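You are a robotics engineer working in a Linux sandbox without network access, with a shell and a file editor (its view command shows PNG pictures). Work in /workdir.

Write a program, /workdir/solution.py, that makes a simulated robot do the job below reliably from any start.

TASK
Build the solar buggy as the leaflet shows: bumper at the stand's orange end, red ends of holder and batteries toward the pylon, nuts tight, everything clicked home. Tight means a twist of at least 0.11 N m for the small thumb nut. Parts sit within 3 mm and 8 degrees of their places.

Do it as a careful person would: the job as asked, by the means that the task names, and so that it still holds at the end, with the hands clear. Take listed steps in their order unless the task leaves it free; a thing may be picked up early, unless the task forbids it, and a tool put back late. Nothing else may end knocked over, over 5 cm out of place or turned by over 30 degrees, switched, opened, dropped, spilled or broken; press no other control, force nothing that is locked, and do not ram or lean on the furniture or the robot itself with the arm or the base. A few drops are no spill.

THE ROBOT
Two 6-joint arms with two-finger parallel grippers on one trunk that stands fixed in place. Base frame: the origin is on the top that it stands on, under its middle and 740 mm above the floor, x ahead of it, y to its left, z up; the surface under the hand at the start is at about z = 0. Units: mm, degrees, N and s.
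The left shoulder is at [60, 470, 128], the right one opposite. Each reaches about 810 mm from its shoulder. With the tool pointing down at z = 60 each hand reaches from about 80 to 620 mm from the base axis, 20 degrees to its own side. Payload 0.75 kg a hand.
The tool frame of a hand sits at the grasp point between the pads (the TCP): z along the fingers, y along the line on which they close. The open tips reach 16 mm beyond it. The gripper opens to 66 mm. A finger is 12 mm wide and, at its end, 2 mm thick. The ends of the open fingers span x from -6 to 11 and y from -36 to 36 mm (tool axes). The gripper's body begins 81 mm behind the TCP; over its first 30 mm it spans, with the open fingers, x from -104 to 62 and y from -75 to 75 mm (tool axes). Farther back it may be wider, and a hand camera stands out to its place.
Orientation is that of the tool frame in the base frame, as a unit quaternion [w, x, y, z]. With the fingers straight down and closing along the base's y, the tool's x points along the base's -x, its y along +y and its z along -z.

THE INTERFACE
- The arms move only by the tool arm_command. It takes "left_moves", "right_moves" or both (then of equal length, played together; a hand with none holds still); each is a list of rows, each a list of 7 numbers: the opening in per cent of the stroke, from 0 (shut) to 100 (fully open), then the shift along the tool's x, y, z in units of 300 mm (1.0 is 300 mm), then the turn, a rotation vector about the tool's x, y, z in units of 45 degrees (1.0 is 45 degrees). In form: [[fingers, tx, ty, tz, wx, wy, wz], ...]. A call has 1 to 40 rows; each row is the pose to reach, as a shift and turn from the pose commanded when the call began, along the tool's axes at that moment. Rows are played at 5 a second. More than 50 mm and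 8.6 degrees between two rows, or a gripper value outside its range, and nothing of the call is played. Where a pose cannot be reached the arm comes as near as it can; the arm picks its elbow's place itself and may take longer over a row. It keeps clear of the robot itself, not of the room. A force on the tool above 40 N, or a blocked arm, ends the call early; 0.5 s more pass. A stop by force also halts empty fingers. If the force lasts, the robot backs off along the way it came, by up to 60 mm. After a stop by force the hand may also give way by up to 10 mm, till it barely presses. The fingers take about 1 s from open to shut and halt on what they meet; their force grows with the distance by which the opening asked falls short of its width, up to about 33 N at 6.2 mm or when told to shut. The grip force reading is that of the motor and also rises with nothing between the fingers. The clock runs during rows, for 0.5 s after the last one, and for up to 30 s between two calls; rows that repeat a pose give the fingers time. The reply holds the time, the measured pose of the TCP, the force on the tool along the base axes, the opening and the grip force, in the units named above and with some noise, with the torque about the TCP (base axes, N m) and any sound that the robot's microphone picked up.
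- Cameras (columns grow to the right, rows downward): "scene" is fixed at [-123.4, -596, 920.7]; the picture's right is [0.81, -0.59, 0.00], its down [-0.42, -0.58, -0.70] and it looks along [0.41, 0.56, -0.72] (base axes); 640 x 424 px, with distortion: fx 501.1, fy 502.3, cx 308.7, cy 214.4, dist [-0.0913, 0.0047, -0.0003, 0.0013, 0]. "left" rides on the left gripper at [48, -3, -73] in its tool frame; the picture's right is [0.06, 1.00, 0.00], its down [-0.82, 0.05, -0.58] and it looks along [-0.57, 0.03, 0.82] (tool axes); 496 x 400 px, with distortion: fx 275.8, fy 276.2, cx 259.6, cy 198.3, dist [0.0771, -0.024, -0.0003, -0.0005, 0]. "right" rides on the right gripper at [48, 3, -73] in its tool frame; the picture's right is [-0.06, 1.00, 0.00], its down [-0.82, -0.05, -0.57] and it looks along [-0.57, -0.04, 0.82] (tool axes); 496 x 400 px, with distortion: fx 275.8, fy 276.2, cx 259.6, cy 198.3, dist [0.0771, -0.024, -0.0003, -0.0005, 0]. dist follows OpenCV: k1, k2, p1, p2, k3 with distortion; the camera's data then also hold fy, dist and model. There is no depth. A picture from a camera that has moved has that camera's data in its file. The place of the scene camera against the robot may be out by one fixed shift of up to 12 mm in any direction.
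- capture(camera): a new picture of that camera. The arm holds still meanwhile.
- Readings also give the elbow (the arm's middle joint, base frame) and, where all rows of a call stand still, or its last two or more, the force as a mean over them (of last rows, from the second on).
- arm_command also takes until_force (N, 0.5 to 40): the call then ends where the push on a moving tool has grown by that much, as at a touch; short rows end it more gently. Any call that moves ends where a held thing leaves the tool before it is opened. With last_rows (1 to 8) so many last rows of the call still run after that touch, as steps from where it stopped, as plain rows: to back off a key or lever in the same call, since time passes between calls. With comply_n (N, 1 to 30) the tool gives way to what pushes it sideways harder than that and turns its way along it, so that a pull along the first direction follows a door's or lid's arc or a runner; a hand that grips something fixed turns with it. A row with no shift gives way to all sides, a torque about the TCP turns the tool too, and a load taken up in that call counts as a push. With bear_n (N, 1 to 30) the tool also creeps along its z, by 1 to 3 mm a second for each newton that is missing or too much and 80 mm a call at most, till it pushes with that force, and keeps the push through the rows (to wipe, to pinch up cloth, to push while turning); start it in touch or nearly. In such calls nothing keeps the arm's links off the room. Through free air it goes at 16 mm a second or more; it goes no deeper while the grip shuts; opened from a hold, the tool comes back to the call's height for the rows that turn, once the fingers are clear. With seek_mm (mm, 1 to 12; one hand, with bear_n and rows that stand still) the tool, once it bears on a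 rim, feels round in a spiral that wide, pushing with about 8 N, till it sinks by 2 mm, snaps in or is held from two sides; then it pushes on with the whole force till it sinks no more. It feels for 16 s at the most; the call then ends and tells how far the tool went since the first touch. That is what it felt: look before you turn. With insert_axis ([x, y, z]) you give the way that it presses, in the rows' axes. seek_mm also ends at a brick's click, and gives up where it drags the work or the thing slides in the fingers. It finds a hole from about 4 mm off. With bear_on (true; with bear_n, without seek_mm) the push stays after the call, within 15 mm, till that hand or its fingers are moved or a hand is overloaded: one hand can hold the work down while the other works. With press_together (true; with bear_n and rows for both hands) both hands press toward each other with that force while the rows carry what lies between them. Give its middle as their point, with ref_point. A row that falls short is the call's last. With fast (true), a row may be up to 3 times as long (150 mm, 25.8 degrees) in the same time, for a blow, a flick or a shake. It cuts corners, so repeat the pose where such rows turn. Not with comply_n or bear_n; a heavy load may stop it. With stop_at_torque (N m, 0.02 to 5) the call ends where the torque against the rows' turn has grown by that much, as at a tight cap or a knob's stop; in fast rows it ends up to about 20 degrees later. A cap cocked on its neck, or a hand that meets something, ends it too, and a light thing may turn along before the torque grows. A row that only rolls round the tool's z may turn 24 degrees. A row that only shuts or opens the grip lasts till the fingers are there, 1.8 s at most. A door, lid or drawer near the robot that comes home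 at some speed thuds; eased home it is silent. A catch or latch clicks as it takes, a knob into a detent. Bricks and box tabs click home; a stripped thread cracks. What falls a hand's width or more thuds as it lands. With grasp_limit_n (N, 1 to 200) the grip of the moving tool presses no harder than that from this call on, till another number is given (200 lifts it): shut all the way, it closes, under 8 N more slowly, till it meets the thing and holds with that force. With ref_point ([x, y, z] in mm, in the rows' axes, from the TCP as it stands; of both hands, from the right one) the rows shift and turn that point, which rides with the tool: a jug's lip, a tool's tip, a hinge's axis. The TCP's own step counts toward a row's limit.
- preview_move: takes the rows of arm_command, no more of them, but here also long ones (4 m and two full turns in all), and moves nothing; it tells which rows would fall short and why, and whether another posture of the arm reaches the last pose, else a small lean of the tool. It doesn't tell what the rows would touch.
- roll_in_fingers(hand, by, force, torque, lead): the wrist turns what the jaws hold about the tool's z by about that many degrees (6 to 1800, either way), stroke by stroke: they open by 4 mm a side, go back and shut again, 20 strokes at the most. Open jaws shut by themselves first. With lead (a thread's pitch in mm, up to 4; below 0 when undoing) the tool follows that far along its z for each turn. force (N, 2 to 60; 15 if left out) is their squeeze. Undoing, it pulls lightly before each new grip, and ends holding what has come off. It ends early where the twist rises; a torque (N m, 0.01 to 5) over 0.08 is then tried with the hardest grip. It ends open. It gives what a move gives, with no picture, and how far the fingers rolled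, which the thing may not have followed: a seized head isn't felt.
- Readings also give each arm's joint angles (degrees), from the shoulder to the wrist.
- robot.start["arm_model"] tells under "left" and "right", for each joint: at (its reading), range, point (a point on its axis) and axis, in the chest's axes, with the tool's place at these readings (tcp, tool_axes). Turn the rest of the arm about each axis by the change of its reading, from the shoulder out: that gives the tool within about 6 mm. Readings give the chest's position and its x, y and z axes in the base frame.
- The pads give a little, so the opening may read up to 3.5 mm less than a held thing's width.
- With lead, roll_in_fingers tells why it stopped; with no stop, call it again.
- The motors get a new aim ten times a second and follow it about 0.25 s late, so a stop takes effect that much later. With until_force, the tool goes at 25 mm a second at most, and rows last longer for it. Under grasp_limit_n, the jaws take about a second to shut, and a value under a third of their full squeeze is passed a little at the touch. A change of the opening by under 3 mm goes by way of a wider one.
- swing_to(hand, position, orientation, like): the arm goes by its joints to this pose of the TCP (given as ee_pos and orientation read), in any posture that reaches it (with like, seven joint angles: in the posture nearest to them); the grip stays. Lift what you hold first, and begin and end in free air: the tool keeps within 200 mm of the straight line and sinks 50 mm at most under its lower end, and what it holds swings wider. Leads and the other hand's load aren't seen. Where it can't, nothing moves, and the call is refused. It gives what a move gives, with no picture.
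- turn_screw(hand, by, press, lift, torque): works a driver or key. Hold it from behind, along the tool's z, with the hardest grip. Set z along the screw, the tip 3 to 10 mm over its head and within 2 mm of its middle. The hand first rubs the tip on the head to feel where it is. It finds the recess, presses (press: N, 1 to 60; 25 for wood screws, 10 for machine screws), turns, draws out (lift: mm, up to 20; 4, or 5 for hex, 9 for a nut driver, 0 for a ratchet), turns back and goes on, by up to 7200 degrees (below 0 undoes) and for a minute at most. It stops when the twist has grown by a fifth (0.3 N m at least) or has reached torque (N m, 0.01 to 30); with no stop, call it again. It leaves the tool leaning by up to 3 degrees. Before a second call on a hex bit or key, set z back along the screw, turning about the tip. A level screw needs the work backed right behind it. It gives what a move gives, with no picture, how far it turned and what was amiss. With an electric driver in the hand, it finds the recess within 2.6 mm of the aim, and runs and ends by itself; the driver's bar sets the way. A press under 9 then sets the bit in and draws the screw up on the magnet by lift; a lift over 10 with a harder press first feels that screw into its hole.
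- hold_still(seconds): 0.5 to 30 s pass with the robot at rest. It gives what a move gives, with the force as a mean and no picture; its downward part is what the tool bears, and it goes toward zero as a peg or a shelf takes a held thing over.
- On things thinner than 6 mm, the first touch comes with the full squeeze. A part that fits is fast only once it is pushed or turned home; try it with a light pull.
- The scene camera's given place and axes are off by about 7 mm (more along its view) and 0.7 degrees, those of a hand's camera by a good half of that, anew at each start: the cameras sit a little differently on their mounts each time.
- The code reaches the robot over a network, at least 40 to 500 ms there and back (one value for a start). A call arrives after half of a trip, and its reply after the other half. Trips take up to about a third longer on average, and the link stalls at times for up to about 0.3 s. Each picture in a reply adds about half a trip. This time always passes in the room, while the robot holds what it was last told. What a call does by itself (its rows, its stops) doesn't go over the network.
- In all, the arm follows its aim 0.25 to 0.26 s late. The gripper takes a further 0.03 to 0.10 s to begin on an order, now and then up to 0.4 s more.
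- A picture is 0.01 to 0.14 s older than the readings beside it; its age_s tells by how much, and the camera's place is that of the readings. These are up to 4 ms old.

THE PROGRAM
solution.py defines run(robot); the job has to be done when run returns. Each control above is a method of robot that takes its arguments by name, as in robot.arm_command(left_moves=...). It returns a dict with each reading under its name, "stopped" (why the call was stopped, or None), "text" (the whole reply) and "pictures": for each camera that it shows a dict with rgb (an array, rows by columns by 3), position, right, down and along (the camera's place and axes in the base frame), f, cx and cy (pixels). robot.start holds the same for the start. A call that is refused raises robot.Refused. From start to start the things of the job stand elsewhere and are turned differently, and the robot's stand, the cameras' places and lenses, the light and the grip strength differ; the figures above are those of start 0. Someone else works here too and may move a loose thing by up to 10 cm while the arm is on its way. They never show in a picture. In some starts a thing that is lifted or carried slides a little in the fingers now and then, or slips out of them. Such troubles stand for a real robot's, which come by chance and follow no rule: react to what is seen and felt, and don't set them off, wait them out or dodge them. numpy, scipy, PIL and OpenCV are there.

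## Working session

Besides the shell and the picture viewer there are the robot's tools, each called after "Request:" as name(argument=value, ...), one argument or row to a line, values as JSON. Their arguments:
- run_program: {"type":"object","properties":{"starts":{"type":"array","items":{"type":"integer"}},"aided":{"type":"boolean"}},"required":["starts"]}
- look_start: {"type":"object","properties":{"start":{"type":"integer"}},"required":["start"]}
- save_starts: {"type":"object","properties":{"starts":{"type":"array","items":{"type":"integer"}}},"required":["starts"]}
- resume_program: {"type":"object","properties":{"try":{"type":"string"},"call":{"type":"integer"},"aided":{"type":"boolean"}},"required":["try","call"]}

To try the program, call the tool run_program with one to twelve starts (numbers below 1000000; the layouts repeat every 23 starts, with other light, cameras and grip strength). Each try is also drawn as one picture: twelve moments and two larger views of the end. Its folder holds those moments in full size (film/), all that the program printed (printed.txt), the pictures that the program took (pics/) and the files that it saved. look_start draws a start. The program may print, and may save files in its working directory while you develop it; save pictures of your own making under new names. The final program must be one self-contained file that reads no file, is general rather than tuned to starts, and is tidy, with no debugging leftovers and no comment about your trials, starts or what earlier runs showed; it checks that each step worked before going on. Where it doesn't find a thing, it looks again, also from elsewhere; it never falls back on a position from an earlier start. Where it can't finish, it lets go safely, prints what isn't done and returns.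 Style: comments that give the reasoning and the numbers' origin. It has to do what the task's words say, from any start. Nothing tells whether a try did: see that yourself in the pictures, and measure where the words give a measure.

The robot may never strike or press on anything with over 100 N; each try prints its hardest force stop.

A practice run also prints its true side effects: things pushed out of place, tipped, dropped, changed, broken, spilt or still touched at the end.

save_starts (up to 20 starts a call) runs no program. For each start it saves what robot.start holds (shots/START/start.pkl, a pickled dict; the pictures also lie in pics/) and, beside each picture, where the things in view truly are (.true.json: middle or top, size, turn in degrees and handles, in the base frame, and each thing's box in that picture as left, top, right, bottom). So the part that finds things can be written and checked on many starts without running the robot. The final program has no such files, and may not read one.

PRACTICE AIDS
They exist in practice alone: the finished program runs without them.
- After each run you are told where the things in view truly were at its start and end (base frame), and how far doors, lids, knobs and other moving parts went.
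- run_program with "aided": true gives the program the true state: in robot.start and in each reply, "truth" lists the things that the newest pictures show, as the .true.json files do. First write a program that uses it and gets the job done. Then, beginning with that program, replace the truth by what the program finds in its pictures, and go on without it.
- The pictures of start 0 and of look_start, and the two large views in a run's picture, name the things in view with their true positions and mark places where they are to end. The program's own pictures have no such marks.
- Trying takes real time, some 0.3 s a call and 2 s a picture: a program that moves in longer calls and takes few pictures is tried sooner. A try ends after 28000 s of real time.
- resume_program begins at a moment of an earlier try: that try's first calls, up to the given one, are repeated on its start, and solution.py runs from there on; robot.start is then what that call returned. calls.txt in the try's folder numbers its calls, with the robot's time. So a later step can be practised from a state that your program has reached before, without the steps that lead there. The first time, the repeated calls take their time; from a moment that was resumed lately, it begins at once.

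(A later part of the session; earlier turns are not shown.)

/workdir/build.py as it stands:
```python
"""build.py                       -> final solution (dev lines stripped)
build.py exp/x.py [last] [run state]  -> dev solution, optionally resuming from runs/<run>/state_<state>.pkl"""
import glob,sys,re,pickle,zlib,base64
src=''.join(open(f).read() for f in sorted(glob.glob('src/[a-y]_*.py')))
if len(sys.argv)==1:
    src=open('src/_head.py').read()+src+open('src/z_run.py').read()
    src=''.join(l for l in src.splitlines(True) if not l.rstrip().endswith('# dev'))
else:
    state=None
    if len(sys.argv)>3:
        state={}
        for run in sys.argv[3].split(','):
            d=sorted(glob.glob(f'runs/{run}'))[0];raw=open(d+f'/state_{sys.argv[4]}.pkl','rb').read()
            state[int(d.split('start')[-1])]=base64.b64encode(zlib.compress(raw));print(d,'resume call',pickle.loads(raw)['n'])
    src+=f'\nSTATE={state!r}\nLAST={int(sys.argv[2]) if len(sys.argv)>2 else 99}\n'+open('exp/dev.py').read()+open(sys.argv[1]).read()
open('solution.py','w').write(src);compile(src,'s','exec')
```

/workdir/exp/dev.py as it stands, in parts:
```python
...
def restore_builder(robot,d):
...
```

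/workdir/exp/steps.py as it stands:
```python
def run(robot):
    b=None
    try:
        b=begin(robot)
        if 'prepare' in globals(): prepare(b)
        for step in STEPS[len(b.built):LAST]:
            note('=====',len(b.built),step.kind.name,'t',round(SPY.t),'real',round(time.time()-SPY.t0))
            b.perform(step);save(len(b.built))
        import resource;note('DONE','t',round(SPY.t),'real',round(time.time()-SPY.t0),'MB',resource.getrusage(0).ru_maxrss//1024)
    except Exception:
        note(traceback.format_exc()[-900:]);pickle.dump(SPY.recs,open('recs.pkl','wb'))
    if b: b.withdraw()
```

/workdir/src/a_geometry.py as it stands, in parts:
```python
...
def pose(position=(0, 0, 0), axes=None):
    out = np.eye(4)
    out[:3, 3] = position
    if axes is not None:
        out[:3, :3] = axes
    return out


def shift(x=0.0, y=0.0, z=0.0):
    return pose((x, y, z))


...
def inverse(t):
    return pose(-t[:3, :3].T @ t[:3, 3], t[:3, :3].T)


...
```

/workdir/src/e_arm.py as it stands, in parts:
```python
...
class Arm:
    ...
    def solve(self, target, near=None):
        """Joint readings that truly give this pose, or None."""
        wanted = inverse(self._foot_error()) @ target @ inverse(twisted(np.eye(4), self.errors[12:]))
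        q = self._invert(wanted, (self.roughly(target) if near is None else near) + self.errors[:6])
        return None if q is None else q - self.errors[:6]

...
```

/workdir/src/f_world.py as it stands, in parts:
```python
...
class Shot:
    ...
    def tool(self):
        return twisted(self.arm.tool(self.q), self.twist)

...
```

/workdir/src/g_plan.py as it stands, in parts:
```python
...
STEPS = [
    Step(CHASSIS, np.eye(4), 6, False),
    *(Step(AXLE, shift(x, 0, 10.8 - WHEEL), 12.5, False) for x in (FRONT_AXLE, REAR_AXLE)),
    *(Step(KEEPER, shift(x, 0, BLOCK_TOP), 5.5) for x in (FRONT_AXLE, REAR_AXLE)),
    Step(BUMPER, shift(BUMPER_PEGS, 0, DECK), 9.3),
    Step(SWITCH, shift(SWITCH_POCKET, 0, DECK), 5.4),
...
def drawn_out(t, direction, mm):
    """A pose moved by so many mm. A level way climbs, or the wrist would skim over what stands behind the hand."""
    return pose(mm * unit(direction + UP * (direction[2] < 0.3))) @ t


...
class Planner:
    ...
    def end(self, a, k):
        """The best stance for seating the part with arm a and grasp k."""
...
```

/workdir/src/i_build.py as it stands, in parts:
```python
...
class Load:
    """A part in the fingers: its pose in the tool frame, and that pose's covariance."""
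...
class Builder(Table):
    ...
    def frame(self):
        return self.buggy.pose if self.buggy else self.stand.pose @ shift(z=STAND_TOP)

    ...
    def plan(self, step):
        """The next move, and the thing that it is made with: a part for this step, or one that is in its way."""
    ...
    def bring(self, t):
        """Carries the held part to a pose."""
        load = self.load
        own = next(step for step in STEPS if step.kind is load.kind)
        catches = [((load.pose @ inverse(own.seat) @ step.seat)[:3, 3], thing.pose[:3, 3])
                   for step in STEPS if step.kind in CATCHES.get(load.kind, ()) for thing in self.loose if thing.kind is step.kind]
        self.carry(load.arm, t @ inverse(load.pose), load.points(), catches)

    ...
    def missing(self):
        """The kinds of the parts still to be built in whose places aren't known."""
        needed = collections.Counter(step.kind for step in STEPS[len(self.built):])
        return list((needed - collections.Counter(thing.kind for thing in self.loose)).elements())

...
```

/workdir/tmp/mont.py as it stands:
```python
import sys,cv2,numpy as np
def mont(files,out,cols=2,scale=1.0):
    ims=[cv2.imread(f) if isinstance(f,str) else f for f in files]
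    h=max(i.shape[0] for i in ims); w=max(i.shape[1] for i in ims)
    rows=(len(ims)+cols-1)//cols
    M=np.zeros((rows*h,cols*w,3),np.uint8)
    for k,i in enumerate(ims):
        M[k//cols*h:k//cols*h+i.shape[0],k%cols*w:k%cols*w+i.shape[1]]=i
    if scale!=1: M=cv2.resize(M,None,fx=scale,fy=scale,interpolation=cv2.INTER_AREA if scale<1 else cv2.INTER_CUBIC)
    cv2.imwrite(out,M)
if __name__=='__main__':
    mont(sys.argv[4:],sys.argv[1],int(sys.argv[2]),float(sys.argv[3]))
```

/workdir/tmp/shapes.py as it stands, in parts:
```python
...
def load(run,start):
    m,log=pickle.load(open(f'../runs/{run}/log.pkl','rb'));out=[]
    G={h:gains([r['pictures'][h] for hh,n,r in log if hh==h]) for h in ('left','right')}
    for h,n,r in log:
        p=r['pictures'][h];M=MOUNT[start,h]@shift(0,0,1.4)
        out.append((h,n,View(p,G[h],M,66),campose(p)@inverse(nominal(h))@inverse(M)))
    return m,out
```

```bash
cd /workdir; cat src/h_table.py; export OMP_NUM_THREADS=1 OPENBLAS_NUM_THREADS=1; python3 build.py exp/steps.py 99; cd tmp; time python3 dry.py 17 | cut -c1-200
```

```text
# ----------------------------------------------------------------- the table

# Hand poses for a look at the whole table: x, y to the arm's own side, z, heading and tilt.
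SURVEY = ((260, 400, 240, 0, 5), (130, 210, 250, 0, 5), (270, 200, 250, 0, 5), (400, 230, 250, 0, 5),
          (490, 330, 240, 0, -8), (420, 380, 240, 70, 0), (420, 300, 230, -80, 5), (380, 150, 210, -90, 5),
          (230, 170, 230, -90, 5), (300, 90, 190, -150, 0), (200, 330, 220, -100, 10))
PARK = (250, 400, 240, 0, 0)
CARRY_HEIGHT = 20.0  # of a carried part's underside
LIKELY = 0.3  # the likeness from which a candidate is taken to be the part


class Lost(Exception):
    """The job can't go on."""


def hand_pose(arm, x, y, z, yaw, tilt):
    return on_table(x, arm.side * y, arm.side * yaw, z) @ spin("y", tilt) @ DOWN


class Table:
    """Knows where everything is, and takes the hands about between the things."""

    def __init__(self, robot):
        self.robot = robot
        self.arms = [Arm(robot, name) for name in ("left", "right")]
        self.stand = self.buggy = None
        self.leaflets, self.loose, self.layers = [], [], Room.layered(0 * GRID_X)
        self.busy = None

    def things(self, *without):
        return [thing for thing in [self.stand, self.buggy] + self.leaflets + self.loose if thing and thing not in without]

    def room(self, *without):
        return Room(self.things(*without) + [ROBOT], self.layers)

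    def picture(self, arm):
        return self.robot.capture(camera=arm.name)["pictures"][arm.name]

    def look(self, arm, gap=0.0):
        return Shot(arm, arm.q, max(arm.gap, gap), self.picture(arm))

    def survey(self):
        """Looks at the whole table, calibrates cameras and arms on what it sees, and charts the parts."""
        for arm in self.arms:
            arm.take(self.robot.hold_still(seconds=0.5))
            arm.glide(arm.solve(hand_pose(arm, *PARK)))
        for offset in (0, 25, -25):  # each further round of looks is taken from elsewhere
            shots = []
            for arm in self.arms:
                taken = []
                for view in SURVEY:
                    arm.glide(arm.solve(shift(y=offset) @ hand_pose(arm, *view)))
                    taken.append((arm.q, self.picture(arm)))
                arm.glide(arm.solve(hand_pose(arm, *PARK)))
                arm.gains, arm.mount, _ = calibrate_camera([picture for _, picture in taken], arm.mount, arm.gap)
                shots += [Shot(arm, q, arm.gap, picture) for q, picture in taken]
            self.stand, chassis = (find_landmark(shots, kind) for kind in (STAND, CHASSIS))
            if self.stand and chassis:
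                return self.chart(shots, chassis)
        raise Lost("the stand or the chassis is nowhere to be seen")

    def chart(self, shots, chassis):
        self.loose = [chassis]
        adjust(self.arms, shots, 6)
        resight(shots, self.things(), self.things(), 3)
        adjust(self.arms, shots)
        self.leaflets = find_leaflets(shots)
        for kind in PARTS[1:]:
            for _ in range(kind.count):
                for likeness, thing in find(shots, kind, self.things())[:1]:
                    if likeness > LIKELY:
                        self.loose.append(thing)
                        resight(shots, [thing], self.things(), 4)
                        adjust(self.arms, shots, 3)
        resight(shots, [self.stand] + self.loose, self.things(), 2)
        adjust(self.arms, shots)
        self.leaflets = find_leaflets(shots)
        self.heights = clutter(shots, self.things())
        for thing in self.loose:
            inner, outer, around = (widened(relief([thing]), mm) > 0 for mm in (9, 15, 30))
            note("ring", thing.kind.name, (self.heights[outer & ~inner] > 0).mean()) if (self.heights[outer & ~inner] > 0).mean() > 0.15 else 0  # dev
            if thing.kind is PANEL:
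                self.heights = np.maximum(self.heights, relief([Thing(PANEL_REST, thing.pose)]))
            elif (self.heights[outer & ~inner] > 0).mean() > 0.4:  # with clutter all round it, a part lies on something flat
                thing.pose, thing.rest, self.heights[around] = shift(z=3) @ thing.pose, None, 0
                refine(clear_views(shots, thing, self.things(), 6), thing, self.things())
        self.layers = Room.layered(self.heights)

    def use(self, arm):
        """One arm works at a time; the other waits at its own side."""
        if self.busy not in (None, arm):
            self.travel(self.busy, hand_pose(self.busy, *PARK))
        self.busy = arm

    def shortfall(self, arm, way, load, room):
        """By how much a way through joint positions comes closer to anything than room mm, or than its ends do nearby."""
        hand, things = hand_points(round(arm.opening))[::3], self.room()
        points, extra = np.vstack([hand[:, :3], load]), np.r_[hand[:, 3], np.zeros(len(load))]
        tools = [arm.tool(q) for a, b in zip([arm.q] + way, way)  # the joints' lever arms give a check every 20 mm or less
                 for q in np.linspace(a, b, 2 + int(np.abs(b - a) @ [450, 450, 400, 200, 250, 100] / 20))[1:]]
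        tools, clear = np.array([arm.tool()] + tools), []
        for tool in tools:
            there = apply(tool, points)
            clear.append((np.minimum(things.distances(there, extra + room), there[:, 2]) - extra).min())
        ends = [clear[k] - 1 + 0.25 * np.linalg.norm(tools[:, :3, 3] - tools[k, :3, 3], axis=1) for k in (0, -1)]
        return (np.minimum(np.minimum(*ends), room - 0.1) - clear).max()

    def travel(self, arm, target, load=np.zeros((0, 3))):
        """Takes the hand, with a load given as points in the tool frame, to the target by a clear way."""
        goal = arm.solve(target)
        if arm.margin(goal) < -3:
            raise Trouble("a pose is beyond the %s arm's reach" % arm.name)
        raised, high = np.array([0, -6, 0, 0, 0, 0]) * DEG, arm.solve(hand_pose(arm, 270, 230, 250, 0, 0))
        # From either end the hand may rise by some steps, or draw back from the leaflets.
        outs, ins = ([q + k * raised for k in (0, 1, 2, 4)] + [arm.solve(shift(-80, 0, 40) @ arm.tool(q), q)] for q in (arm.q, goal))
        best = np.inf, None
        for via, (i, j) in itertools.product((0, 1), ((0, 0), (1, 1), (2, 2), (3, 1), (1, 3), (3, 3), (4, 2), (2, 4), (4, 4))):
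            way = [outs[i]] * (i > 0) + [np.r_[high[:5], (arm.q[5] + goal[5]) / 2]] * via + [ins[j]] * (j > 0) + [goal]
            if any(q is None for q in way):
                continue
            best = min(best, (self.shortfall(arm, way, load, 20), way), key=lambda pair: pair[0])
            if best[0] <= 0:
                break
        note("travel", len(best[1]), best[0])  # dev
        if best[0] > 12:
            raise Trouble("there is no clear way for the %s arm" % arm.name)
        for q in best[1]:
            arm.glide(q, rest=2 if q is goal else 0)

    def carry(self, arm, target, load, catches):
        """Like travel, but as low as the things allow, so that a part that slips can't fall far.

        catches: pairs of a seat on the load (tool frame) and a loose part's place. Passing over it, the seat could snap the part up."""
        goal = arm.solve(target)
        ground = np.maximum(widened(np.maximum(relief(self.things()), self.heights), 12) + 12, CARRY_HEIGHT)
        points, shares = np.vstack([hand_points(round(arm.opening))[::3, :3], load]), np.linspace(0, 1, 25)
        for turned in (shares, shares ** 3, 1 - (1 - shares) ** 3) if goal is not None else ():  # it may have to turn late, or early
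            ways = []
            for bow in (0, 35, -35, 70, -70, 120, -120):
                tools = np.array([arm.tool(arm.q + (goal - arm.q) * share) for share in turned])
                here, there = tools[[0, -1], :3, 3]
                tools[:, :3, 3] = here + np.outer(shares, there - here) + np.outer(np.sin(math.pi * shares), bow * unit(np.cross(UP, there - here)))
                hand = points @ tools[:, :3, :3].transpose(0, 2, 1) + tools[:, None, :3, 3]
                least = tools[:, 2, 3] + (height_at(ground, hand) - hand[..., 2]).max(1)
                least[[0, -1]] = np.maximum(least[[0, -1]], [here[2], there[2]])
                run = np.r_[0, np.cumsum(np.linalg.norm(np.diff(tools[:, :2, 3], axis=0), axis=1))]
                tools[:, 2, 3] = (least - np.abs(run - run[:, None])).max(1)  # it climbs and sinks at 45 degrees
                if arm.margin(arm.roughly(tools)).min() > -2:
                    snags = any(np.linalg.norm((tools[:, :2] @ [*seat, 1]) - place[:2], axis=1).min() < 18 for seat, place in catches)
                    ways.append(((tools[:, 2, 3] - least.min() + 15).mean() * (run[-1] + 100) * (10 if snags else 1), tools))
            for _, tools in sorted(ways, key=lambda pair: pair[0])[:3]:
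                way = [arm.solve(tool) for tool in tools] + [goal]
                if min(map(arm.margin, way)) > -3 and np.abs(np.diff(way, axis=0)).max() < 1 and self.shortfall(arm, way, load, 8) <= 0:
                    note("carry", tools[::4, 2, 3].round(), path=tools[:, :3, 3])  # dev
                    return arm.follow(way, 28)
        self.travel(arm, target, load)

    def look_around(self, point, distance):
        """Four pictures of a place from well different sides."""
        room, options = self.room(), {arm: [] for arm in self.arms}
        for arm, yaw, tilt in itertools.product(self.arms, range(0, 360, 30), (-25, -10, 5, 20, 35)):
            axes = (spin("z", yaw) @ DOWN @ spin("y", -tilt))[:3, :3]
            ray = axes @ (-0.31, 0, 0.95)  # through the upper half of the picture, which the fingers leave free
            tool = pose(point - distance * ray - axes @ arm.mount[:3, 3], axes)
            if ray[2] < -0.75 and arm.margin(arm.roughly(tool)) > 4 and room.hand_clearance(tool, STROKE, 25) > 20:
                options[arm].append((tool, ray))
        arm = max(self.arms, key=lambda a: len(options[a]))
        chosen = sorted(options[arm], key=lambda option: option[1][2])[:1]
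        while len(chosen) < min(4, len(options[arm])):
            chosen.append(max(options[arm], key=lambda option: min(angle_between(option[1], ray) for _, ray in chosen)))
        return self.tour(arm, sorted((tool for tool, _ in chosen), key=lambda tool: arm.roughly(tool)[5]))

    def tour(self, arm, tools):
        self.use(arm)
        arm.opening, shots = STROKE, []
        for tool in tools:
            self.travel(arm, tool)
            shots.append(self.look(arm))
        return shots

    def search(self, kind, near):
        """Finds a part that isn't where it was: round the place near, else on the whole table."""
        known, shots = self.things() + [ROBOT], [] if near is None else self.look_around(np.r_[near[:2], 10], 270)
        likeness, thing = locate(shots, kind, known, self.heights, near)
        if likeness < 0.45:
            for arm in self.arms:
                shots += self.tour(arm, [hand_pose(arm, *view) for view in SURVEY])
            likeness, thing = locate(shots, kind, known, self.heights)
        if thing:
            shots += self.look_around(thing.centre(), 165 + kind.solid.radius / 2)
            likeness, thing = locate(shots, kind, known, self.heights, thing.centre())
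        note("search", kind.name, likeness, thing and (thing.centre().round(), round(angle_between(thing.pose[:3, 2], UP)), bool(thing.rest)), found=thing and thing.pose, name=kind.name, shots=[(s.arm.name, s.q, s.n) for s in shots], known=dump(self))  # dev
        if likeness < LIKELY:
            raise Lost("the %s is nowhere to be seen" % kind.name)
        thing.was_sought = True
        self.loose.append(thing)
485
628 in hand [0.8 0.8 0.8 0.8 0.8] 100 [0. 0. 0.] [0. 0. 0.]
628 carry [ 65.  52.  65.  71.  73.  86. 115.]
630 steady
630 base 0.80 100 [0. 0. 0.] [0. 0. 0.]
633 base 0.80 100 [0. 0. 0.] [0. 0. 0.]
633 off [ 0.06 10.5  -0.01] [0. 0. 0.]
635    ! snap 
635 peck [0. 0.] [-0.06  0.98  0.01] 0.00 snap
637 opened [0. 0. 0.] 33.00
639 base 0.80 100 [0. 0. 0.] [0. 0. 0.]
639 DONE t 1244 real 63 MB 237
639 travel 1 -0.10
 488 1249
real	1m4.111s
user	1m3.907s
sys	0m0.146s
```

```bash
cd /workdir/tmp; cat p7.py; cat x6.py | head -40; grep -n "plan pylon" -A12 /tmp/log.txt | cut -c1-200 | head -40
```

```text
from core import *
import core,multiprocessing
def job(d):
    out=[]
    for i,step in enumerate(STEPS):
        if not os.path.exists(d+f'/state_{i}.pkl'): break
        b=restore_builder(None,pickle.load(open(d+f'/state_{i}.pkl','rb')))
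        if b.missing(): continue
        for leg in range(2):
            try: th,m=b.plan(step)
            except (Lost,Trouble) as e: out.append(f'{step.kind.name}:NOPLAN');break
            if m.goal=='drag': break
            arm=m.start.arm;b.loose.remove(th);arm.opening=0;arm.q=arm.solve(shift(z=25)@m.start.part@m.start.grasp.pose);b.busy=arm
            b.load=Load(arm,m.start.grasp,inverse(m.start.grasp.pose));rec=[]
            arm.follow=lambda way,*a,**k:rec.append(max(arm.tool(q)[2,3] for q in way))
            arm.glide=lambda q,**k:rec.append(-arm.tool(q)[2,3])
            o=(b.frame()@step.seat)[:3,2]
            try:
                b.bring(drawn_out(m.end.part,o,step.lead_in+25) if m.goal=='seat' else shift(z=22)@m.end.part)
                if rec[0]<0: out.append(f'{step.kind.name}:travel{-min(rec):.0f}')
                elif rec[0]>150: out.append(f'{step.kind.name}:high{rec[0]:.0f}')
            except Trouble as e: out.append(f'{step.kind.name}:{str(e)[:22]}')
            if m.goal=='seat' or not m.goal.stable: break
            b.loose.append(Thing(th.kind,m.end.part,m.goal))
    print(os.path.basename(d),out,flush=True)
if __name__=='__main__': multiprocessing.Pool(2).map(job,sorted(glob.glob('/workdir/runs/030_*'))+[f'/workdir/runs/029_start{k}' for k in (1,7,13,17)],1)
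from w1 import *
CH=pickle.load(open('chart.pkl','rb'))
def world(k):
    rb=Rb(k);arms=[Arm(rb,n) for n in ('left','right')];E,TW,TH,L,H=CH[k]
    for a,e in zip(arms,E):a.errors=e
    return arms,[Thing(KINDS[n],p,*([None] if n=='battery' and p[2,3]>1 else [])) for n,p in TH],[Thing(leaflet(w),p) for w,p in L],Room.layered(H)
def builder(k):
    b=Builder.__new__(Builder);b.arms,things,b.leaflets,b.layers=world(k);b.heights=CH[k][4];b.stand,b.loose=things[0],things[1:];b.buggy=b.busy=b.load=None;b.built=[]
    return b
def play(b,step):
    txt=''
    for _ in range(5):
        try: th,m=b.plan(step)
        except (Lost,Trouble): return txt+'NO',False
        b.loose.remove(th);txt+=('' if th.kind is step.kind else f'[{th.kind.name[:3]}]')+f'{m.start.arm.name[0]}{m.cost:.0f}'
        if m.goal=='seat': b.add(step,inverse(b.frame())@m.end.part);return txt,True
        txt+='~' if m.goal=='drag' else '>' if m.goal.tilt<1 else f'/{m.goal.tilt:.0f}/'
        b.loose.append(Thing(th.kind,m.end.part,th.rest) if m.goal=='drag' else Thing(th.kind,m.end.part,m.goal) if m.goal.stable else Thing(th.kind,on_table(*m.end.part[:2,3],17),th.kind.rests[0]))
    return txt+'LOOP',False
def job(k):
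    b=builder(k);txt='';t0=time.time()
    for step in STEPS:
        s,ok=play(b,step);txt+=f' {step.kind.name[:3]}:{s}'
        if not ok: b.loose.remove(max([t for t in b.loose if t.kind is step.kind],key=lambda t:t.pose[0,3]));b.add(step,step.seat)
    print(k,round(time.time()-t0),txt,flush=True)
if __name__=='__main__':
    multiprocessing.Pool(2).map(job,list(map(int,sys.argv[1:])) or range(20),1)
18:25 plan pylon right 0.00 10.97 [ 379.28 -170.76] [130. -60.] 40 40 [0. 0.] [ 3.6  0.  62. ]
19-25 travel 1 -0.10
20-27 hover 0.80 0.80 100 [0. 0. 0.]
21-29 hover 0.80 0.80 100 [0. 0. 0.]
22-31 at grasp [ 0.04 -0.02  0.  ]
23-32 shut 27 28 [ 0.04 -0.02  0.  ]
24-34 in hand [0.8 0.8 0.8 0.8 0.8] 100 [0. 0. 0.] [0. 0. 0.]
25-34 carry [112. 118. 118.  84.  82.  82.  84.]
26-36 steady
27-38 put down [-0.16 -1.27  1.53]
28-40 opened [0. 0. 0.] 40.00
29-41 plan axle right seat 2.20 [149.35  71.21] [ 332.23 -148.02] 24 20 [0. 0.] [ 0.  -3.6 34.6]
30-41 travel 1 -0.10
--
379:499 plan pylon right seat 1.30 [129.51 -61.27] [332.9    6.08] 40 40 [0. 0.] [ 3.6  0.  62. ]
380-499 travel 1 -0.10
381-501 hover 0.80 0.80 100 [0. 0. 0.]
382-503 hover 0.80 0.80 100 [0. 0. 0.]
383-506 at grasp [-0.05 -0.01  0.  ]
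384-507 shut 27 28 [-0.05 -0.01  0.  ]
385-509 in hand [0.8 0.8 0.8 0.8 0.8] 100 [0. 0. 0.] [0. 0. 0.]
386-509 travel 3 -0.06
387-513 steady
388-513 base 0.80 100 [0. 0. 0.] [0. 0. 0.]
389-516 base 0.80 100 [0. 0. 0.] [0. 0. 0.]
390-516 off [ 0.    0.01 11.8 ] [0. 0. 0.]
391-517 in [ 0.01 -0.02  1.8 ] [0 0 0] 27 
```

```bash
cd /workdir; cat src/e_arm.py
```

```text
# ---------------------------------------------------------------------- arms

JOINTS = [0, 1, 3, 4, 5, 6]  # the third of the seven listed joints is rigid
DOWN = spin("y", 180)
STROKE = 66.0
STIFFNESS = np.array([2900, 3500, 5500, 1200, 4200, 1500])  # N mm a degree, from pressing on the table


class Trouble(Exception):
    """A step went wrong in a way that a fresh attempt may cure."""


class Arm:
    """Moves one arm to true poses, making up for its encoder offsets and its friction."""

    # What the cameras calibrate: six joint zeros, then twists of the foot and of the tool.
    ERROR_SIZES = np.r_[np.array([1.2, 1.0, 1.0, 3.0, 2.0, 3.0]) * DEG,
                        0.7, 0.7, 1.5, np.array([0.3, 0.3, 0.1]) * DEG,
                        0.7, 0.7, 1.0, np.array([0.25, 0.25, 0.3]) * DEG]

    def __init__(self, robot, name):
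        self.robot, self.name = robot, name
        self.side = 1 if name == "left" else -1
        start, model = robot.start, robot.start["arm_model"][name]
        chest = pose(start["chest position"], np.array(start["chest axes"]).T)
        self.zero = np.array(model["at"])[JOINTS] * DEG
        self.limits = np.array(model["range"])[JOINTS] * DEG
        self.points = apply(chest, np.array(model["point"])[JOINTS])
        self.axes = unit(np.array(model["axis"])[JOINTS] @ chest[:3, :3].T)
        self.home = chest @ pose(model["tcp"], Rotation.from_matrix(np.array(model["tool_axes"]).T).as_matrix())
        self.foot = pose(self.points[1])
        self._home_angles, (hinge, forearm, along) = self._angles(self.home)
        self._senses = np.sign((self.axes * [(0, 0, 1), hinge, hinge, forearm, hinge, along]).sum(1))
        self.errors = np.zeros(18)
        self.opening = STROKE
        self.take(start)
        given = start["pictures"][name]
        axes = Rotation.from_matrix(np.array([given["right"], given["down"], given["along"]], float).T).as_matrix()
        self.mount, self.gains = inverse(self.chain(self.q)[0]) @ pose(given["position"], axes), np.ones(3)
        self.sounds = ""
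        self.assume_at_rest()

    def chain(self, q):
        """Pose of the tool as the motors see it, and its twist per radian of each joint."""
        t, points, axes = np.eye(4), [], []
        for point, axis, angle in zip(self.points, self.axes, q - self.zero):
            points.append(apply(t, point))
            axes.append(t[:3, :3] @ axis)
            r = turn(axis * angle)
            t = t @ pose(point - r @ point, r)
        t = t @ self.home
        return t, np.vstack([(np.cross(axes, t[:3, 3] - points) @ t[:3, :3]).T, (axes @ t[:3, :3]).T])

    def _invert(self, target, q):
        for _ in range(40):
            t, rows = self.chain(q)
            step = np.linalg.lstsq(rows, twist_between(t, target), rcond=None)[0]
            q = q + step * min(1.0, 0.5 / (np.abs(step).max() + 1e-12))
            if np.abs(step).max() < 1e-4:
                return q
        return None

    def _foot_error(self):
        return twisted(self.foot, self.errors[6:12]) @ inverse(self.foot)

    def tool(self, q=None):
        """The true pose of the tool."""
        q = self.q if q is None else q
        return twisted(self._foot_error() @ self.chain(q + self.errors[:6])[0], self.errors[12:])

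    def error_rows(self, q):
        """Twist of the tool per calibration number."""
        t, rows = self.chain(q + self.errors[:6])
        return np.hstack([rows, carry_twist(inverse(self.foot) @ t), np.eye(6)])

    def _angles(self, tools):
        """Joint angles in closed form (elbow up, wrist unflipped), each in its own sense and from its own zero."""
        wrist = tools[..., :3, :3] @ apply(inverse(self.home), self.points[4]) + tools[..., :3, 3] - self.points[1]
        upper, fore = np.linalg.norm(self.points[2] - self.points[1]), np.linalg.norm(self.points[4] - self.points[2])
        swing, span = np.arctan2(wrist[..., 1], wrist[..., 0]), np.linalg.norm(wrist, axis=-1)
        bend = np.arccos(np.clip((span ** 2 - upper ** 2 - fore ** 2) / (2 * upper * fore), -1, 1))
        rise = np.arcsin(wrist[..., 2] / span) + np.arctan2(fore * np.sin(bend), upper + fore * np.cos(bend))
        hinge = np.stack([-np.sin(swing), np.cos(swing), 0 * swing], -1)
        forearm = np.stack([np.cos(swing) * np.cos(rise - bend), np.sin(swing) * np.cos(rise - bend), np.sin(rise - bend)], -1)
        under, y, z = np.cross(hinge, forearm), tools[..., :3, 1], tools[..., :3, 2]
        twist = np.arctan2((z * hinge).sum(-1), (z * under).sum(-1))
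        pivot = np.cos(twist)[..., None] * hinge - np.sin(twist)[..., None] * under
        roll = np.arctan2((np.cross(pivot, y) * z).sum(-1), (pivot * y).sum(-1))
        angles = np.stack([swing, -rise, bend, twist, np.arccos(np.clip((z * forearm).sum(-1), -1, 1)), roll], -1)
        return angles, (hinge, forearm, z)

    def roughly(self, targets):
        """Joint readings for one pose or many, good to about a degree."""
        angles = self._angles(inverse(self._foot_error()) @ targets)[0]
        q = self.zero + self._senses * (angles - self._home_angles) - self.errors[:6]
        return (q + math.pi) % (2 * math.pi) - math.pi

    def solve(self, target, near=None):
        """Joint readings that truly give this pose, or None."""
        wanted = inverse(self._foot_error()) @ target @ inverse(twisted(np.eye(4), self.errors[12:]))
        q = self._invert(wanted, (self.roughly(target) if near is None else near) + self.errors[:6])
        return None if q is None else q - self.errors[:6]

    def margin(self, q):
        """Degrees to the nearest joint limit. A nearly straight elbow or wrist counts as one."""
        if q is None:
            return -90.0
        low = np.maximum(self.limits[:, 0], np.array([-180, -180, 14, -152, 10, -180]) * DEG)
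        high = np.minimum(self.limits[:, 1], np.array([180, 180, 162, 152, 180, 180]) * DEG)
        return np.minimum(q - low, high - q).min(-1) / DEG - 4

    def take(self, reply):
        """Keeps the readings. Joint angles come in steps of 0.1 degree; the pose reading refines them."""
        w, x, y, z = reply[self.name + "_orientation"]
        read = pose(reply[self.name + "_ee_pos"], Rotation.from_quat([x, y, z, w]).as_matrix())
        rough = np.array(reply[self.name + "_joint angles"])[JOINTS] * DEG
        t, rows = self.chain(rough)
        weighted = rows.T @ np.linalg.inv(spread(0.1, 0.06))
        self.q = rough + np.linalg.solve(weighted @ rows + np.eye(6) / (0.03 * DEG) ** 2,
                                         weighted @ twist_between(t, read))
        self.gap = reply[self.name + "_finger_gap"]
        self.force = np.array(reply[self.name + "_force"])

    def lead(self, q, sliding):
        """How far each joint's command runs ahead of it while it slides forward (+1) or back (-1).

        Measured on the free arm: the shoulder's friction and sag grow with the reach."""
        reach = np.linalg.norm((self.chain(q)[0][:3, 3] - self.points[1])[:2]) / 500
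        friction = np.array([0.11, 0.1 + 0.8 * reach, 0.3, 0.12, 0.08, 0.17])
        return (np.array([0, -1.1 * reach, -0.4, 0, 0, 0]) + friction * sliding) * DEG

    def assume_at_rest(self):
        """After the robot has moved the command by itself, it is taken to balance the arm."""
        self.sliding = np.zeros(6)
        self.aim = self.q + self.lead(self.q, self.sliding)

    def send(self, targets, **options):
        """One call. The targets are poses relative to the commanded pose at its start."""
        rows = [[100 * self.opening / STROKE, *t[:3, 3] / 300, *rotvec(t) / (45 * DEG)] for t in targets]
        try:
            reply = self.robot.arm_command(**{self.name + "_moves": [[float(v) for v in row] for row in rows]}, **options)
        except self.robot.Refused as refusal:
            self.assume_at_rest()
            raise Trouble(str(refusal)) from refusal
        self.take(reply)
        self.sounds += str(reply.get("heard") or "")
        if reply["stopped"]:  # a stop sets the command to the measured pose
            self.sliding, self.aim = np.zeros(6), self.q.copy()
        return reply

    def play(self, path, rest=2, touching=False, **options):
        """Runs through joint positions, one a row, taking up each joint's friction where it turns round."""
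        path, last = list(path) + [path[-1]] * rest, self.q
        while True:
            base, targets = inverse(self.chain(self.aim)[0]), [np.eye(4)]
            while path and len(targets) <= 36:
                q = path.pop(0)
                turned = np.abs(q - last) > 0.1 * DEG
                self.sliding, last = np.where(turned, np.sign(q - last), self.sliding), np.where(turned, q, last)
                self.aim = q + self.lead(q, self.sliding)
                step = twist_between(targets[-1], base @ self.chain(self.aim)[0])
                # A row may span 50 mm and 8.6 degrees.
                parts = 1 + int(max(np.linalg.norm(step[:3]) / 48, np.linalg.norm(step[3:]) / (8.4 * DEG)))
                targets += [twisted(targets[-1], step * (k + 1) / parts) for k in range(parts)]
            reply = self.send(targets[1:41], **options)
            if reply["stopped"]:
                raise Trouble(reply["stopped"])
            if not path:
                if not touching:
                    self.aim = self.q + np.clip(self.aim - self.q, self.lead(self.q, -1.5), self.lead(self.q, 1.5))
                return

    def follow(self, way, speed=40.0, **options):
        """Through joint positions at up to speed mm a row, easing in and out so that the soft joints don't overshoot."""
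        way = np.array([self.q, *way])
        marks = [self.chain(q)[0] for q in way]
        steps = np.array([twist_between(a, b) for a, b in zip(marks, marks[1:])])
        rows = np.r_[0, np.cumsum(np.maximum(np.linalg.norm(steps[:, :3], axis=1) / speed, np.linalg.norm(steps[:, 3:], axis=1) / (7.5 * DEG)))]
        self.play(np.transpose([np.interp(eased(rows[-1]) * rows[-1], rows, angles) for angles in way.T]), **options)

    def glide(self, q, **options):
        self.follow(np.linspace(self.q, q, 5)[1:], **options)

    def straight(self, start, target, speed):
        """Joint positions along a straight way to a true pose, up to speed mm apart."""
        here = self.tool(start)
        whole = twist_between(here, target)
        path = [start]
        for share in eased(max(np.linalg.norm(whole[:3]) / speed, np.linalg.norm(whole[3:]) / (6 * DEG))):
            path.append(self.solve(twisted(here, whole * share), path[-1]))
            if path[-1] is None or self.margin(path[-1]) < min(-3.0, self.margin(start) - 0.5):
                raise Trouble("a straight move leaves the %s arm's reach" % self.name)
        return path[1:]

    def line(self, target, speed=20.0, **options):
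        self.play(self.straight(self.q, target, speed), **options)

    def settle(self, target, way=(0, 0, -1), within=0.4, tries=6):
        """Comes to rest at the target, heading along way.

        The joints stick and slip, so small corrections miss. Each one is therefore made with a
        run-up that has all joints sliding in the same sense every time."""
        goal = self.solve(target, self.q)
        back = self.solve(shift(*-8 * np.array(way)) @ target, self.q)
        if goal is None or back is None:
            raise Trouble("a pose is beyond the %s arm's reach" % self.name)
        sense = np.where(np.abs(goal - back) > 0.15 * DEG, np.sign(goal - back), 1)
        run_up = sense * np.maximum(np.abs(goal - back), np.array([0.4, 0.4, 0.6, 0.5, 0.6, 0.6]) * DEG)
        for attempt in range(tries):
            start = [self.q + (goal - run_up - self.q) * share for share in (0.5, 1, 1)]
            self.play(start + [goal - run_up * share for share in (0.75, 0.5, 0.3, 0.15, 0.05, 0)])
            expected = self.q + self.lead(self.q, sense)
            self.aim += (expected - self.aim) * (1.0, 0.7, 0.5)[min(attempt, 2)]
            off = self.tool()[:3, 3] - target[:3, 3]
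            along = off @ way
            if np.linalg.norm(off - along * np.array(way)) < within * (1 + 0.15 * attempt) and abs(along) < 1.5:
                return

    def bend(self, force):
        """By how much the command has to lead each joint to press with a force (base frame)."""
        t, rows = self.chain(self.q)
        return rows[:3].T @ (force @ t[:3, :3]) / STIFFNESS * DEG

    def push(self, force):
        """Presses on what the tool touches. A command that merely lay deeper would push sideways too."""
        bend = self.bend(force)
        self.play([self.q + bend * share for share in (0.4, 0.55, 0.7, 0.85, 1)], rest=3, touching=True)

    def relax(self):
        """Takes the push off, so that the hand stays where it is when it lets go."""
        self.sliding = np.zeros(6)
        self.play([self.q], rest=1)

    def seek(self, force, way, reach):
        """Feels so many mm around for a hole while it pushes along way (base frame)."""
        self.send([np.eye(4)] * 12, bear_n=force, seek_mm=reach, insert_axis=[float(v) for v in way @ self.tool()[:3, :3]])
        self.assume_at_rest()
        self.aim += self.bend(-self.force)

    def wrist(self):
        """The last joint's angle in degrees, counted about the tool's z."""
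        return self._senses[5] * self.q[5] / DEG

    def roll(self, angle, rate, **options):
        """Turns the last joint alone to such an angle, by up to rate degrees a row. Tells whether it was stopped."""
        by = angle - self._senses[5] * self.aim[5] / DEG
        rows = math.ceil(abs(by) / rate + 1e-6)
        self.aim[5] = self._senses[5] * angle * DEG
        return bool(self.send([spin("z", by * (k + 1) / rows) for k in range(rows)], **options)["stopped"])

    def grip(self, opening, **options):
        self.opening = float(np.clip(opening, 0, STROKE))
        return self.send([np.eye(4)] * 3, **options)


def eased(length):
    """Shares of a way that is so many full rows long, with slower rows at both ends."""
    count = math.ceil(length + 2)
    speeds = np.minimum(np.minimum(np.arange(1, count + 1) / 2, np.arange(count, 0, -1) / 3), 1)
    return np.cumsum(speeds) / speeds.sum()
```

```bash
cd /workdir/tmp; export OMP_NUM_THREADS=1 OPENBLAS_NUM_THREADS=1; cat core.py; cat > p8.py <<'EOF'
from core import *
import core
for d in sorted(glob.glob('/workdir/runs/030_*'))[:4]:
    i=15;step=STEPS[i]
    if not os.path.exists(d+f'/state_{i}.pkl'): continue
    b=restore_builder(None,pickle.load(open(d+f'/state_{i}.pkl','rb')))
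    if b.missing(): continue
    th,m=b.plan(step)
    if m.goal!='seat': continue
    arm=m.start.arm;b.loose.remove(th);arm.opening=0;arm.q=arm.solve(shift(z=25)@m.start.part@m.start.grasp.pose);b.busy=arm
    b.load=Load(arm,m.start.grasp,inverse(m.start.grasp.pose));rec=[]
    arm.follow=lambda way,*a,**k:print('follow',max(arm.tool(q)[2,3] for q in way))
    arm.glide=lambda q,**k:print('glide',arm.tool(q)[2,3])
    o=(b.frame()@step.seat)[:3,2]
    osf=b.shortfall
    def sf(arm,way,load,room):
        r=osf(arm,way,load,room);print(' sf',len(way),room,round(r,2),[round(arm.tool(q)[2,3]) for q in way[-4:]]);return r
    b.shortfall=sf
    print(d,m.start.grasp.pose[:3,3]);b.bring(drawn_out(m.end.part,o,step.lead_in+25))
EOF
python3 p8.py
```

```text
# loads the source parts into one namespace for offline work
import glob,os,pickle,sys,json,time
_here=os.path.dirname(os.path.abspath(__file__))
for _f in sorted(glob.glob(_here+'/../src/[a-y]_*.py')):
    exec(compile(open(_f).read(),_f,'exec'))
STATE=None
exec(open(_here+'/../exp/dev.py').read())
np.set_printoptions(precision=2,suppress=True,linewidth=200)
from mont import mont
def rgbof(view):
    return np.clip(view.features@np.linalg.inv(TO_FEATURES).T,0,255).astype(np.uint8)
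def draw(view,items,S=3,pad=15,roi=None,size=None,text=None):
    """items: list of Outline or (solid,t,others)"""
    ol=[o if isinstance(o,Outline) else Outline.of(view,o[0],o[1],o[2] if len(o)>2 else (),2.0) for o in items]
    im=rgbof(view)[:,:,::-1]
    if roi is None:
        px=np.concatenate([o.pixels.reshape(-1,2) for o in ol[:1]]+[np.zeros((0,2))])
        if not len(px): px=np.array([[0,0],[495,399]])
        lo=np.maximum(px.min(0)-pad,0).astype(int);hi=np.minimum(px.max(0)+pad,[496,400]).astype(int)
    else: lo,hi=np.array(roi[:2]),np.array(roi[2:])
    if size: S=size/max(hi-lo)
    im=cv2.resize(np.ascontiguousarray(im[lo[1]:hi[1],lo[0]:hi[0]]),None,fx=S,fy=S,interpolation=cv2.INTER_CUBIC)
    for k,o in enumerate(ol):
        for p in o.pixels.reshape(-1,2):
            q=((p-lo+0.5)*S-0.5).round().astype(int)
            cv2.rectangle(im,(q[0],q[1]),(q[0]+int(S>2.5),q[1]+int(S>2.5)),[(255,0,255),(0,255,255),(0,255,0),(255,255,0)][k%4],-1)
    if text: cv2.putText(im,text,(3,12),0,0.42,(0,0,255),1)
    return im
def campose(p): 
    return pose(p['position'],Rotation.from_matrix(np.array([p['right'],p['down'],p['along']],float).T).as_matrix())
def runrecs(run):
    """records of a run with rebuilt shots"""
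    from data import loadpic
    d=sorted(glob.glob(f'/workdir/runs/{run}*'))[0]
    st=pickle.load(open(sorted(glob.glob(d+'/state_*.pkl'))[0],'rb'));b=restore_builder(None,st);arms={a.name:a for a in b.arms}
    out=[];shots={}
    caps=[int(l.split()[0]) for l in open(d+'/calls.txt') if 'capture' in l];pics=[f for f in sorted(glob.glob(d+'/pics/*.png'),key=lambda f:int(os.path.basename(f).split('_')[0])) if '/000_' not in f]
    caps=caps[len(caps)-len(pics):]
    for r in pickle.load(open(d+'/recs.pkl','rb')):
        if 'arm' in r:
            f=pics[caps.index(r['n']):][:1] if r['n'] in caps else []
            if f and r['n'] not in shots: shots[r['n']]=Shot(arms[r['arm']],r['q'],r['gap'],loadpic(f[0]))
        r['shot']=shots.get(r['n']);out.append(r)
    return b,out
def assembly(n): return Solid([p for s in STEPS[:n] for p in moved(s.kind.pieces,s.seat)])
/workdir/runs/030_start10 [ 3.38  0.   63.23]
 sf 26 8 2.12 [152, 152, 152, 120]
 sf 26 8 2.12 [152, 152, 152, 120]
 sf 26 8 2.12 [152, 152, 152, 120]
 sf 26 8 2.12 [152, 152, 152, 120]
 sf 26 8 2.12 [152, 152, 152, 120]
 sf 26 8 2.12 [152, 152, 152, 120]
 sf 26 8 2.12 [139, 152, 152, 120]
 sf 26 8 2.12 [152, 152, 152, 120]
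 sf 26 8 2.12 [152, 152, 152, 120]
 sf 1 20 24.4 [120]
 sf 3 20 0.88 [134, 185, 120]
 sf 3 20 -0.1 [179, 250, 120]
glide 179.21240157857568
glide 250.27648304464896
glide 119.9312724616111
/workdir/runs/030_start11 [ 3.6  0.  62. ]
 sf 26 8 3.28 [126, 134, 151, 119]
 sf 26 8 3.28 [150, 151, 151, 119]
 sf 26 8 3.28 [151, 151, 151, 119]
 sf 26 8 3.28 [151, 151, 151, 119]
 sf 26 8 3.28 [126, 137, 151, 119]
 sf 26 8 3.28 [150, 151, 151, 119]
 sf 26 8 3.28 [126, 134, 151, 119]
 sf 26 8 3.28 [151, 151, 151, 119]
 sf 26 8 3.28 [150, 151, 151, 119]
 sf 1 20 9.34 [119]
 sf 3 20 3.18 [134, 171, 119]
 sf 3 20 0.46 [181, 223, 119]
 sf 3 20 3.18 [273, 171, 119]
 sf 3 20 0.46 [134, 324, 119]
 sf 3 20 0.46 [273, 324, 119]
 sf 3 20 0.46 [127, 223, 119]
 sf 3 20 3.23 [181, 159, 119]
 sf 3 20 3.23 [127, 159, 119]
 sf 2 20 -0.1 [250, 119]
glide 249.9998594958722
glide 118.70000000379764
/workdir/runs/030_start14 [ 3.38  0.   63.23]
 sf 26 8 2.88 [152, 152, 152, 120]
 sf 26 8 2.88 [152, 152, 152, 120]
 sf 26 8 2.88 [152, 152, 152, 120]
 sf 26 8 2.88 [152, 152, 152, 120]
 sf 26 8 2.88 [152, 152, 152, 120]
 sf 26 8 2.88 [152, 152, 152, 120]
 sf 26 8 2.88 [152, 152, 152, 120]
 sf 26 8 2.88 [152, 152, 152, 120]
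 sf 26 8 2.88 [152, 152, 152, 120]
 sf 1 20 14.23 [120]
 sf 3 20 0.98 [137, 185, 120]
 sf 3 20 -0.1 [186, 250, 120]
glide 185.76907184531447
glide 249.54459983782684
glide 119.93127251705104
/workdir/runs/030_start25 [-3.6 -0.  62. ]
 sf 26 8 3.28 [151, 151, 151, 119]
 sf 26 8 3.28 [139, 151, 151, 119]
 sf 26 8 3.28 [134, 151, 151, 119]
 sf 26 8 3.28 [151, 151, 151, 119]
 sf 26 8 3.28 [134, 151, 151, 119]
 sf 26 8 3.28 [139, 151, 151, 119]
 sf 26 8 3.28 [134, 151, 151, 119]
 sf 26 8 3.28 [151, 151, 151, 119]
 sf 26 8 3.28 [151, 151, 151, 119]
 sf 1 20 9.82 [119]
 sf 3 20 3.91 [139, 168, 119]
 sf 3 20 1.35 [191, 217, 119]
 sf 3 20 3.91 [292, 168, 119]
 sf 3 20 1.35 [139, 312, 119]
 sf 3 20 1.35 [292, 312, 119]
 sf 3 20 50.94 [127, 217, 119]
 sf 3 20 1.91 [191, 159, 119]
 sf 3 20 50.94 [127, 159, 119]
 sf 2 20 -0.1 [250, 119]
glide 249.99995896994375
glide 118.6999999989785
```

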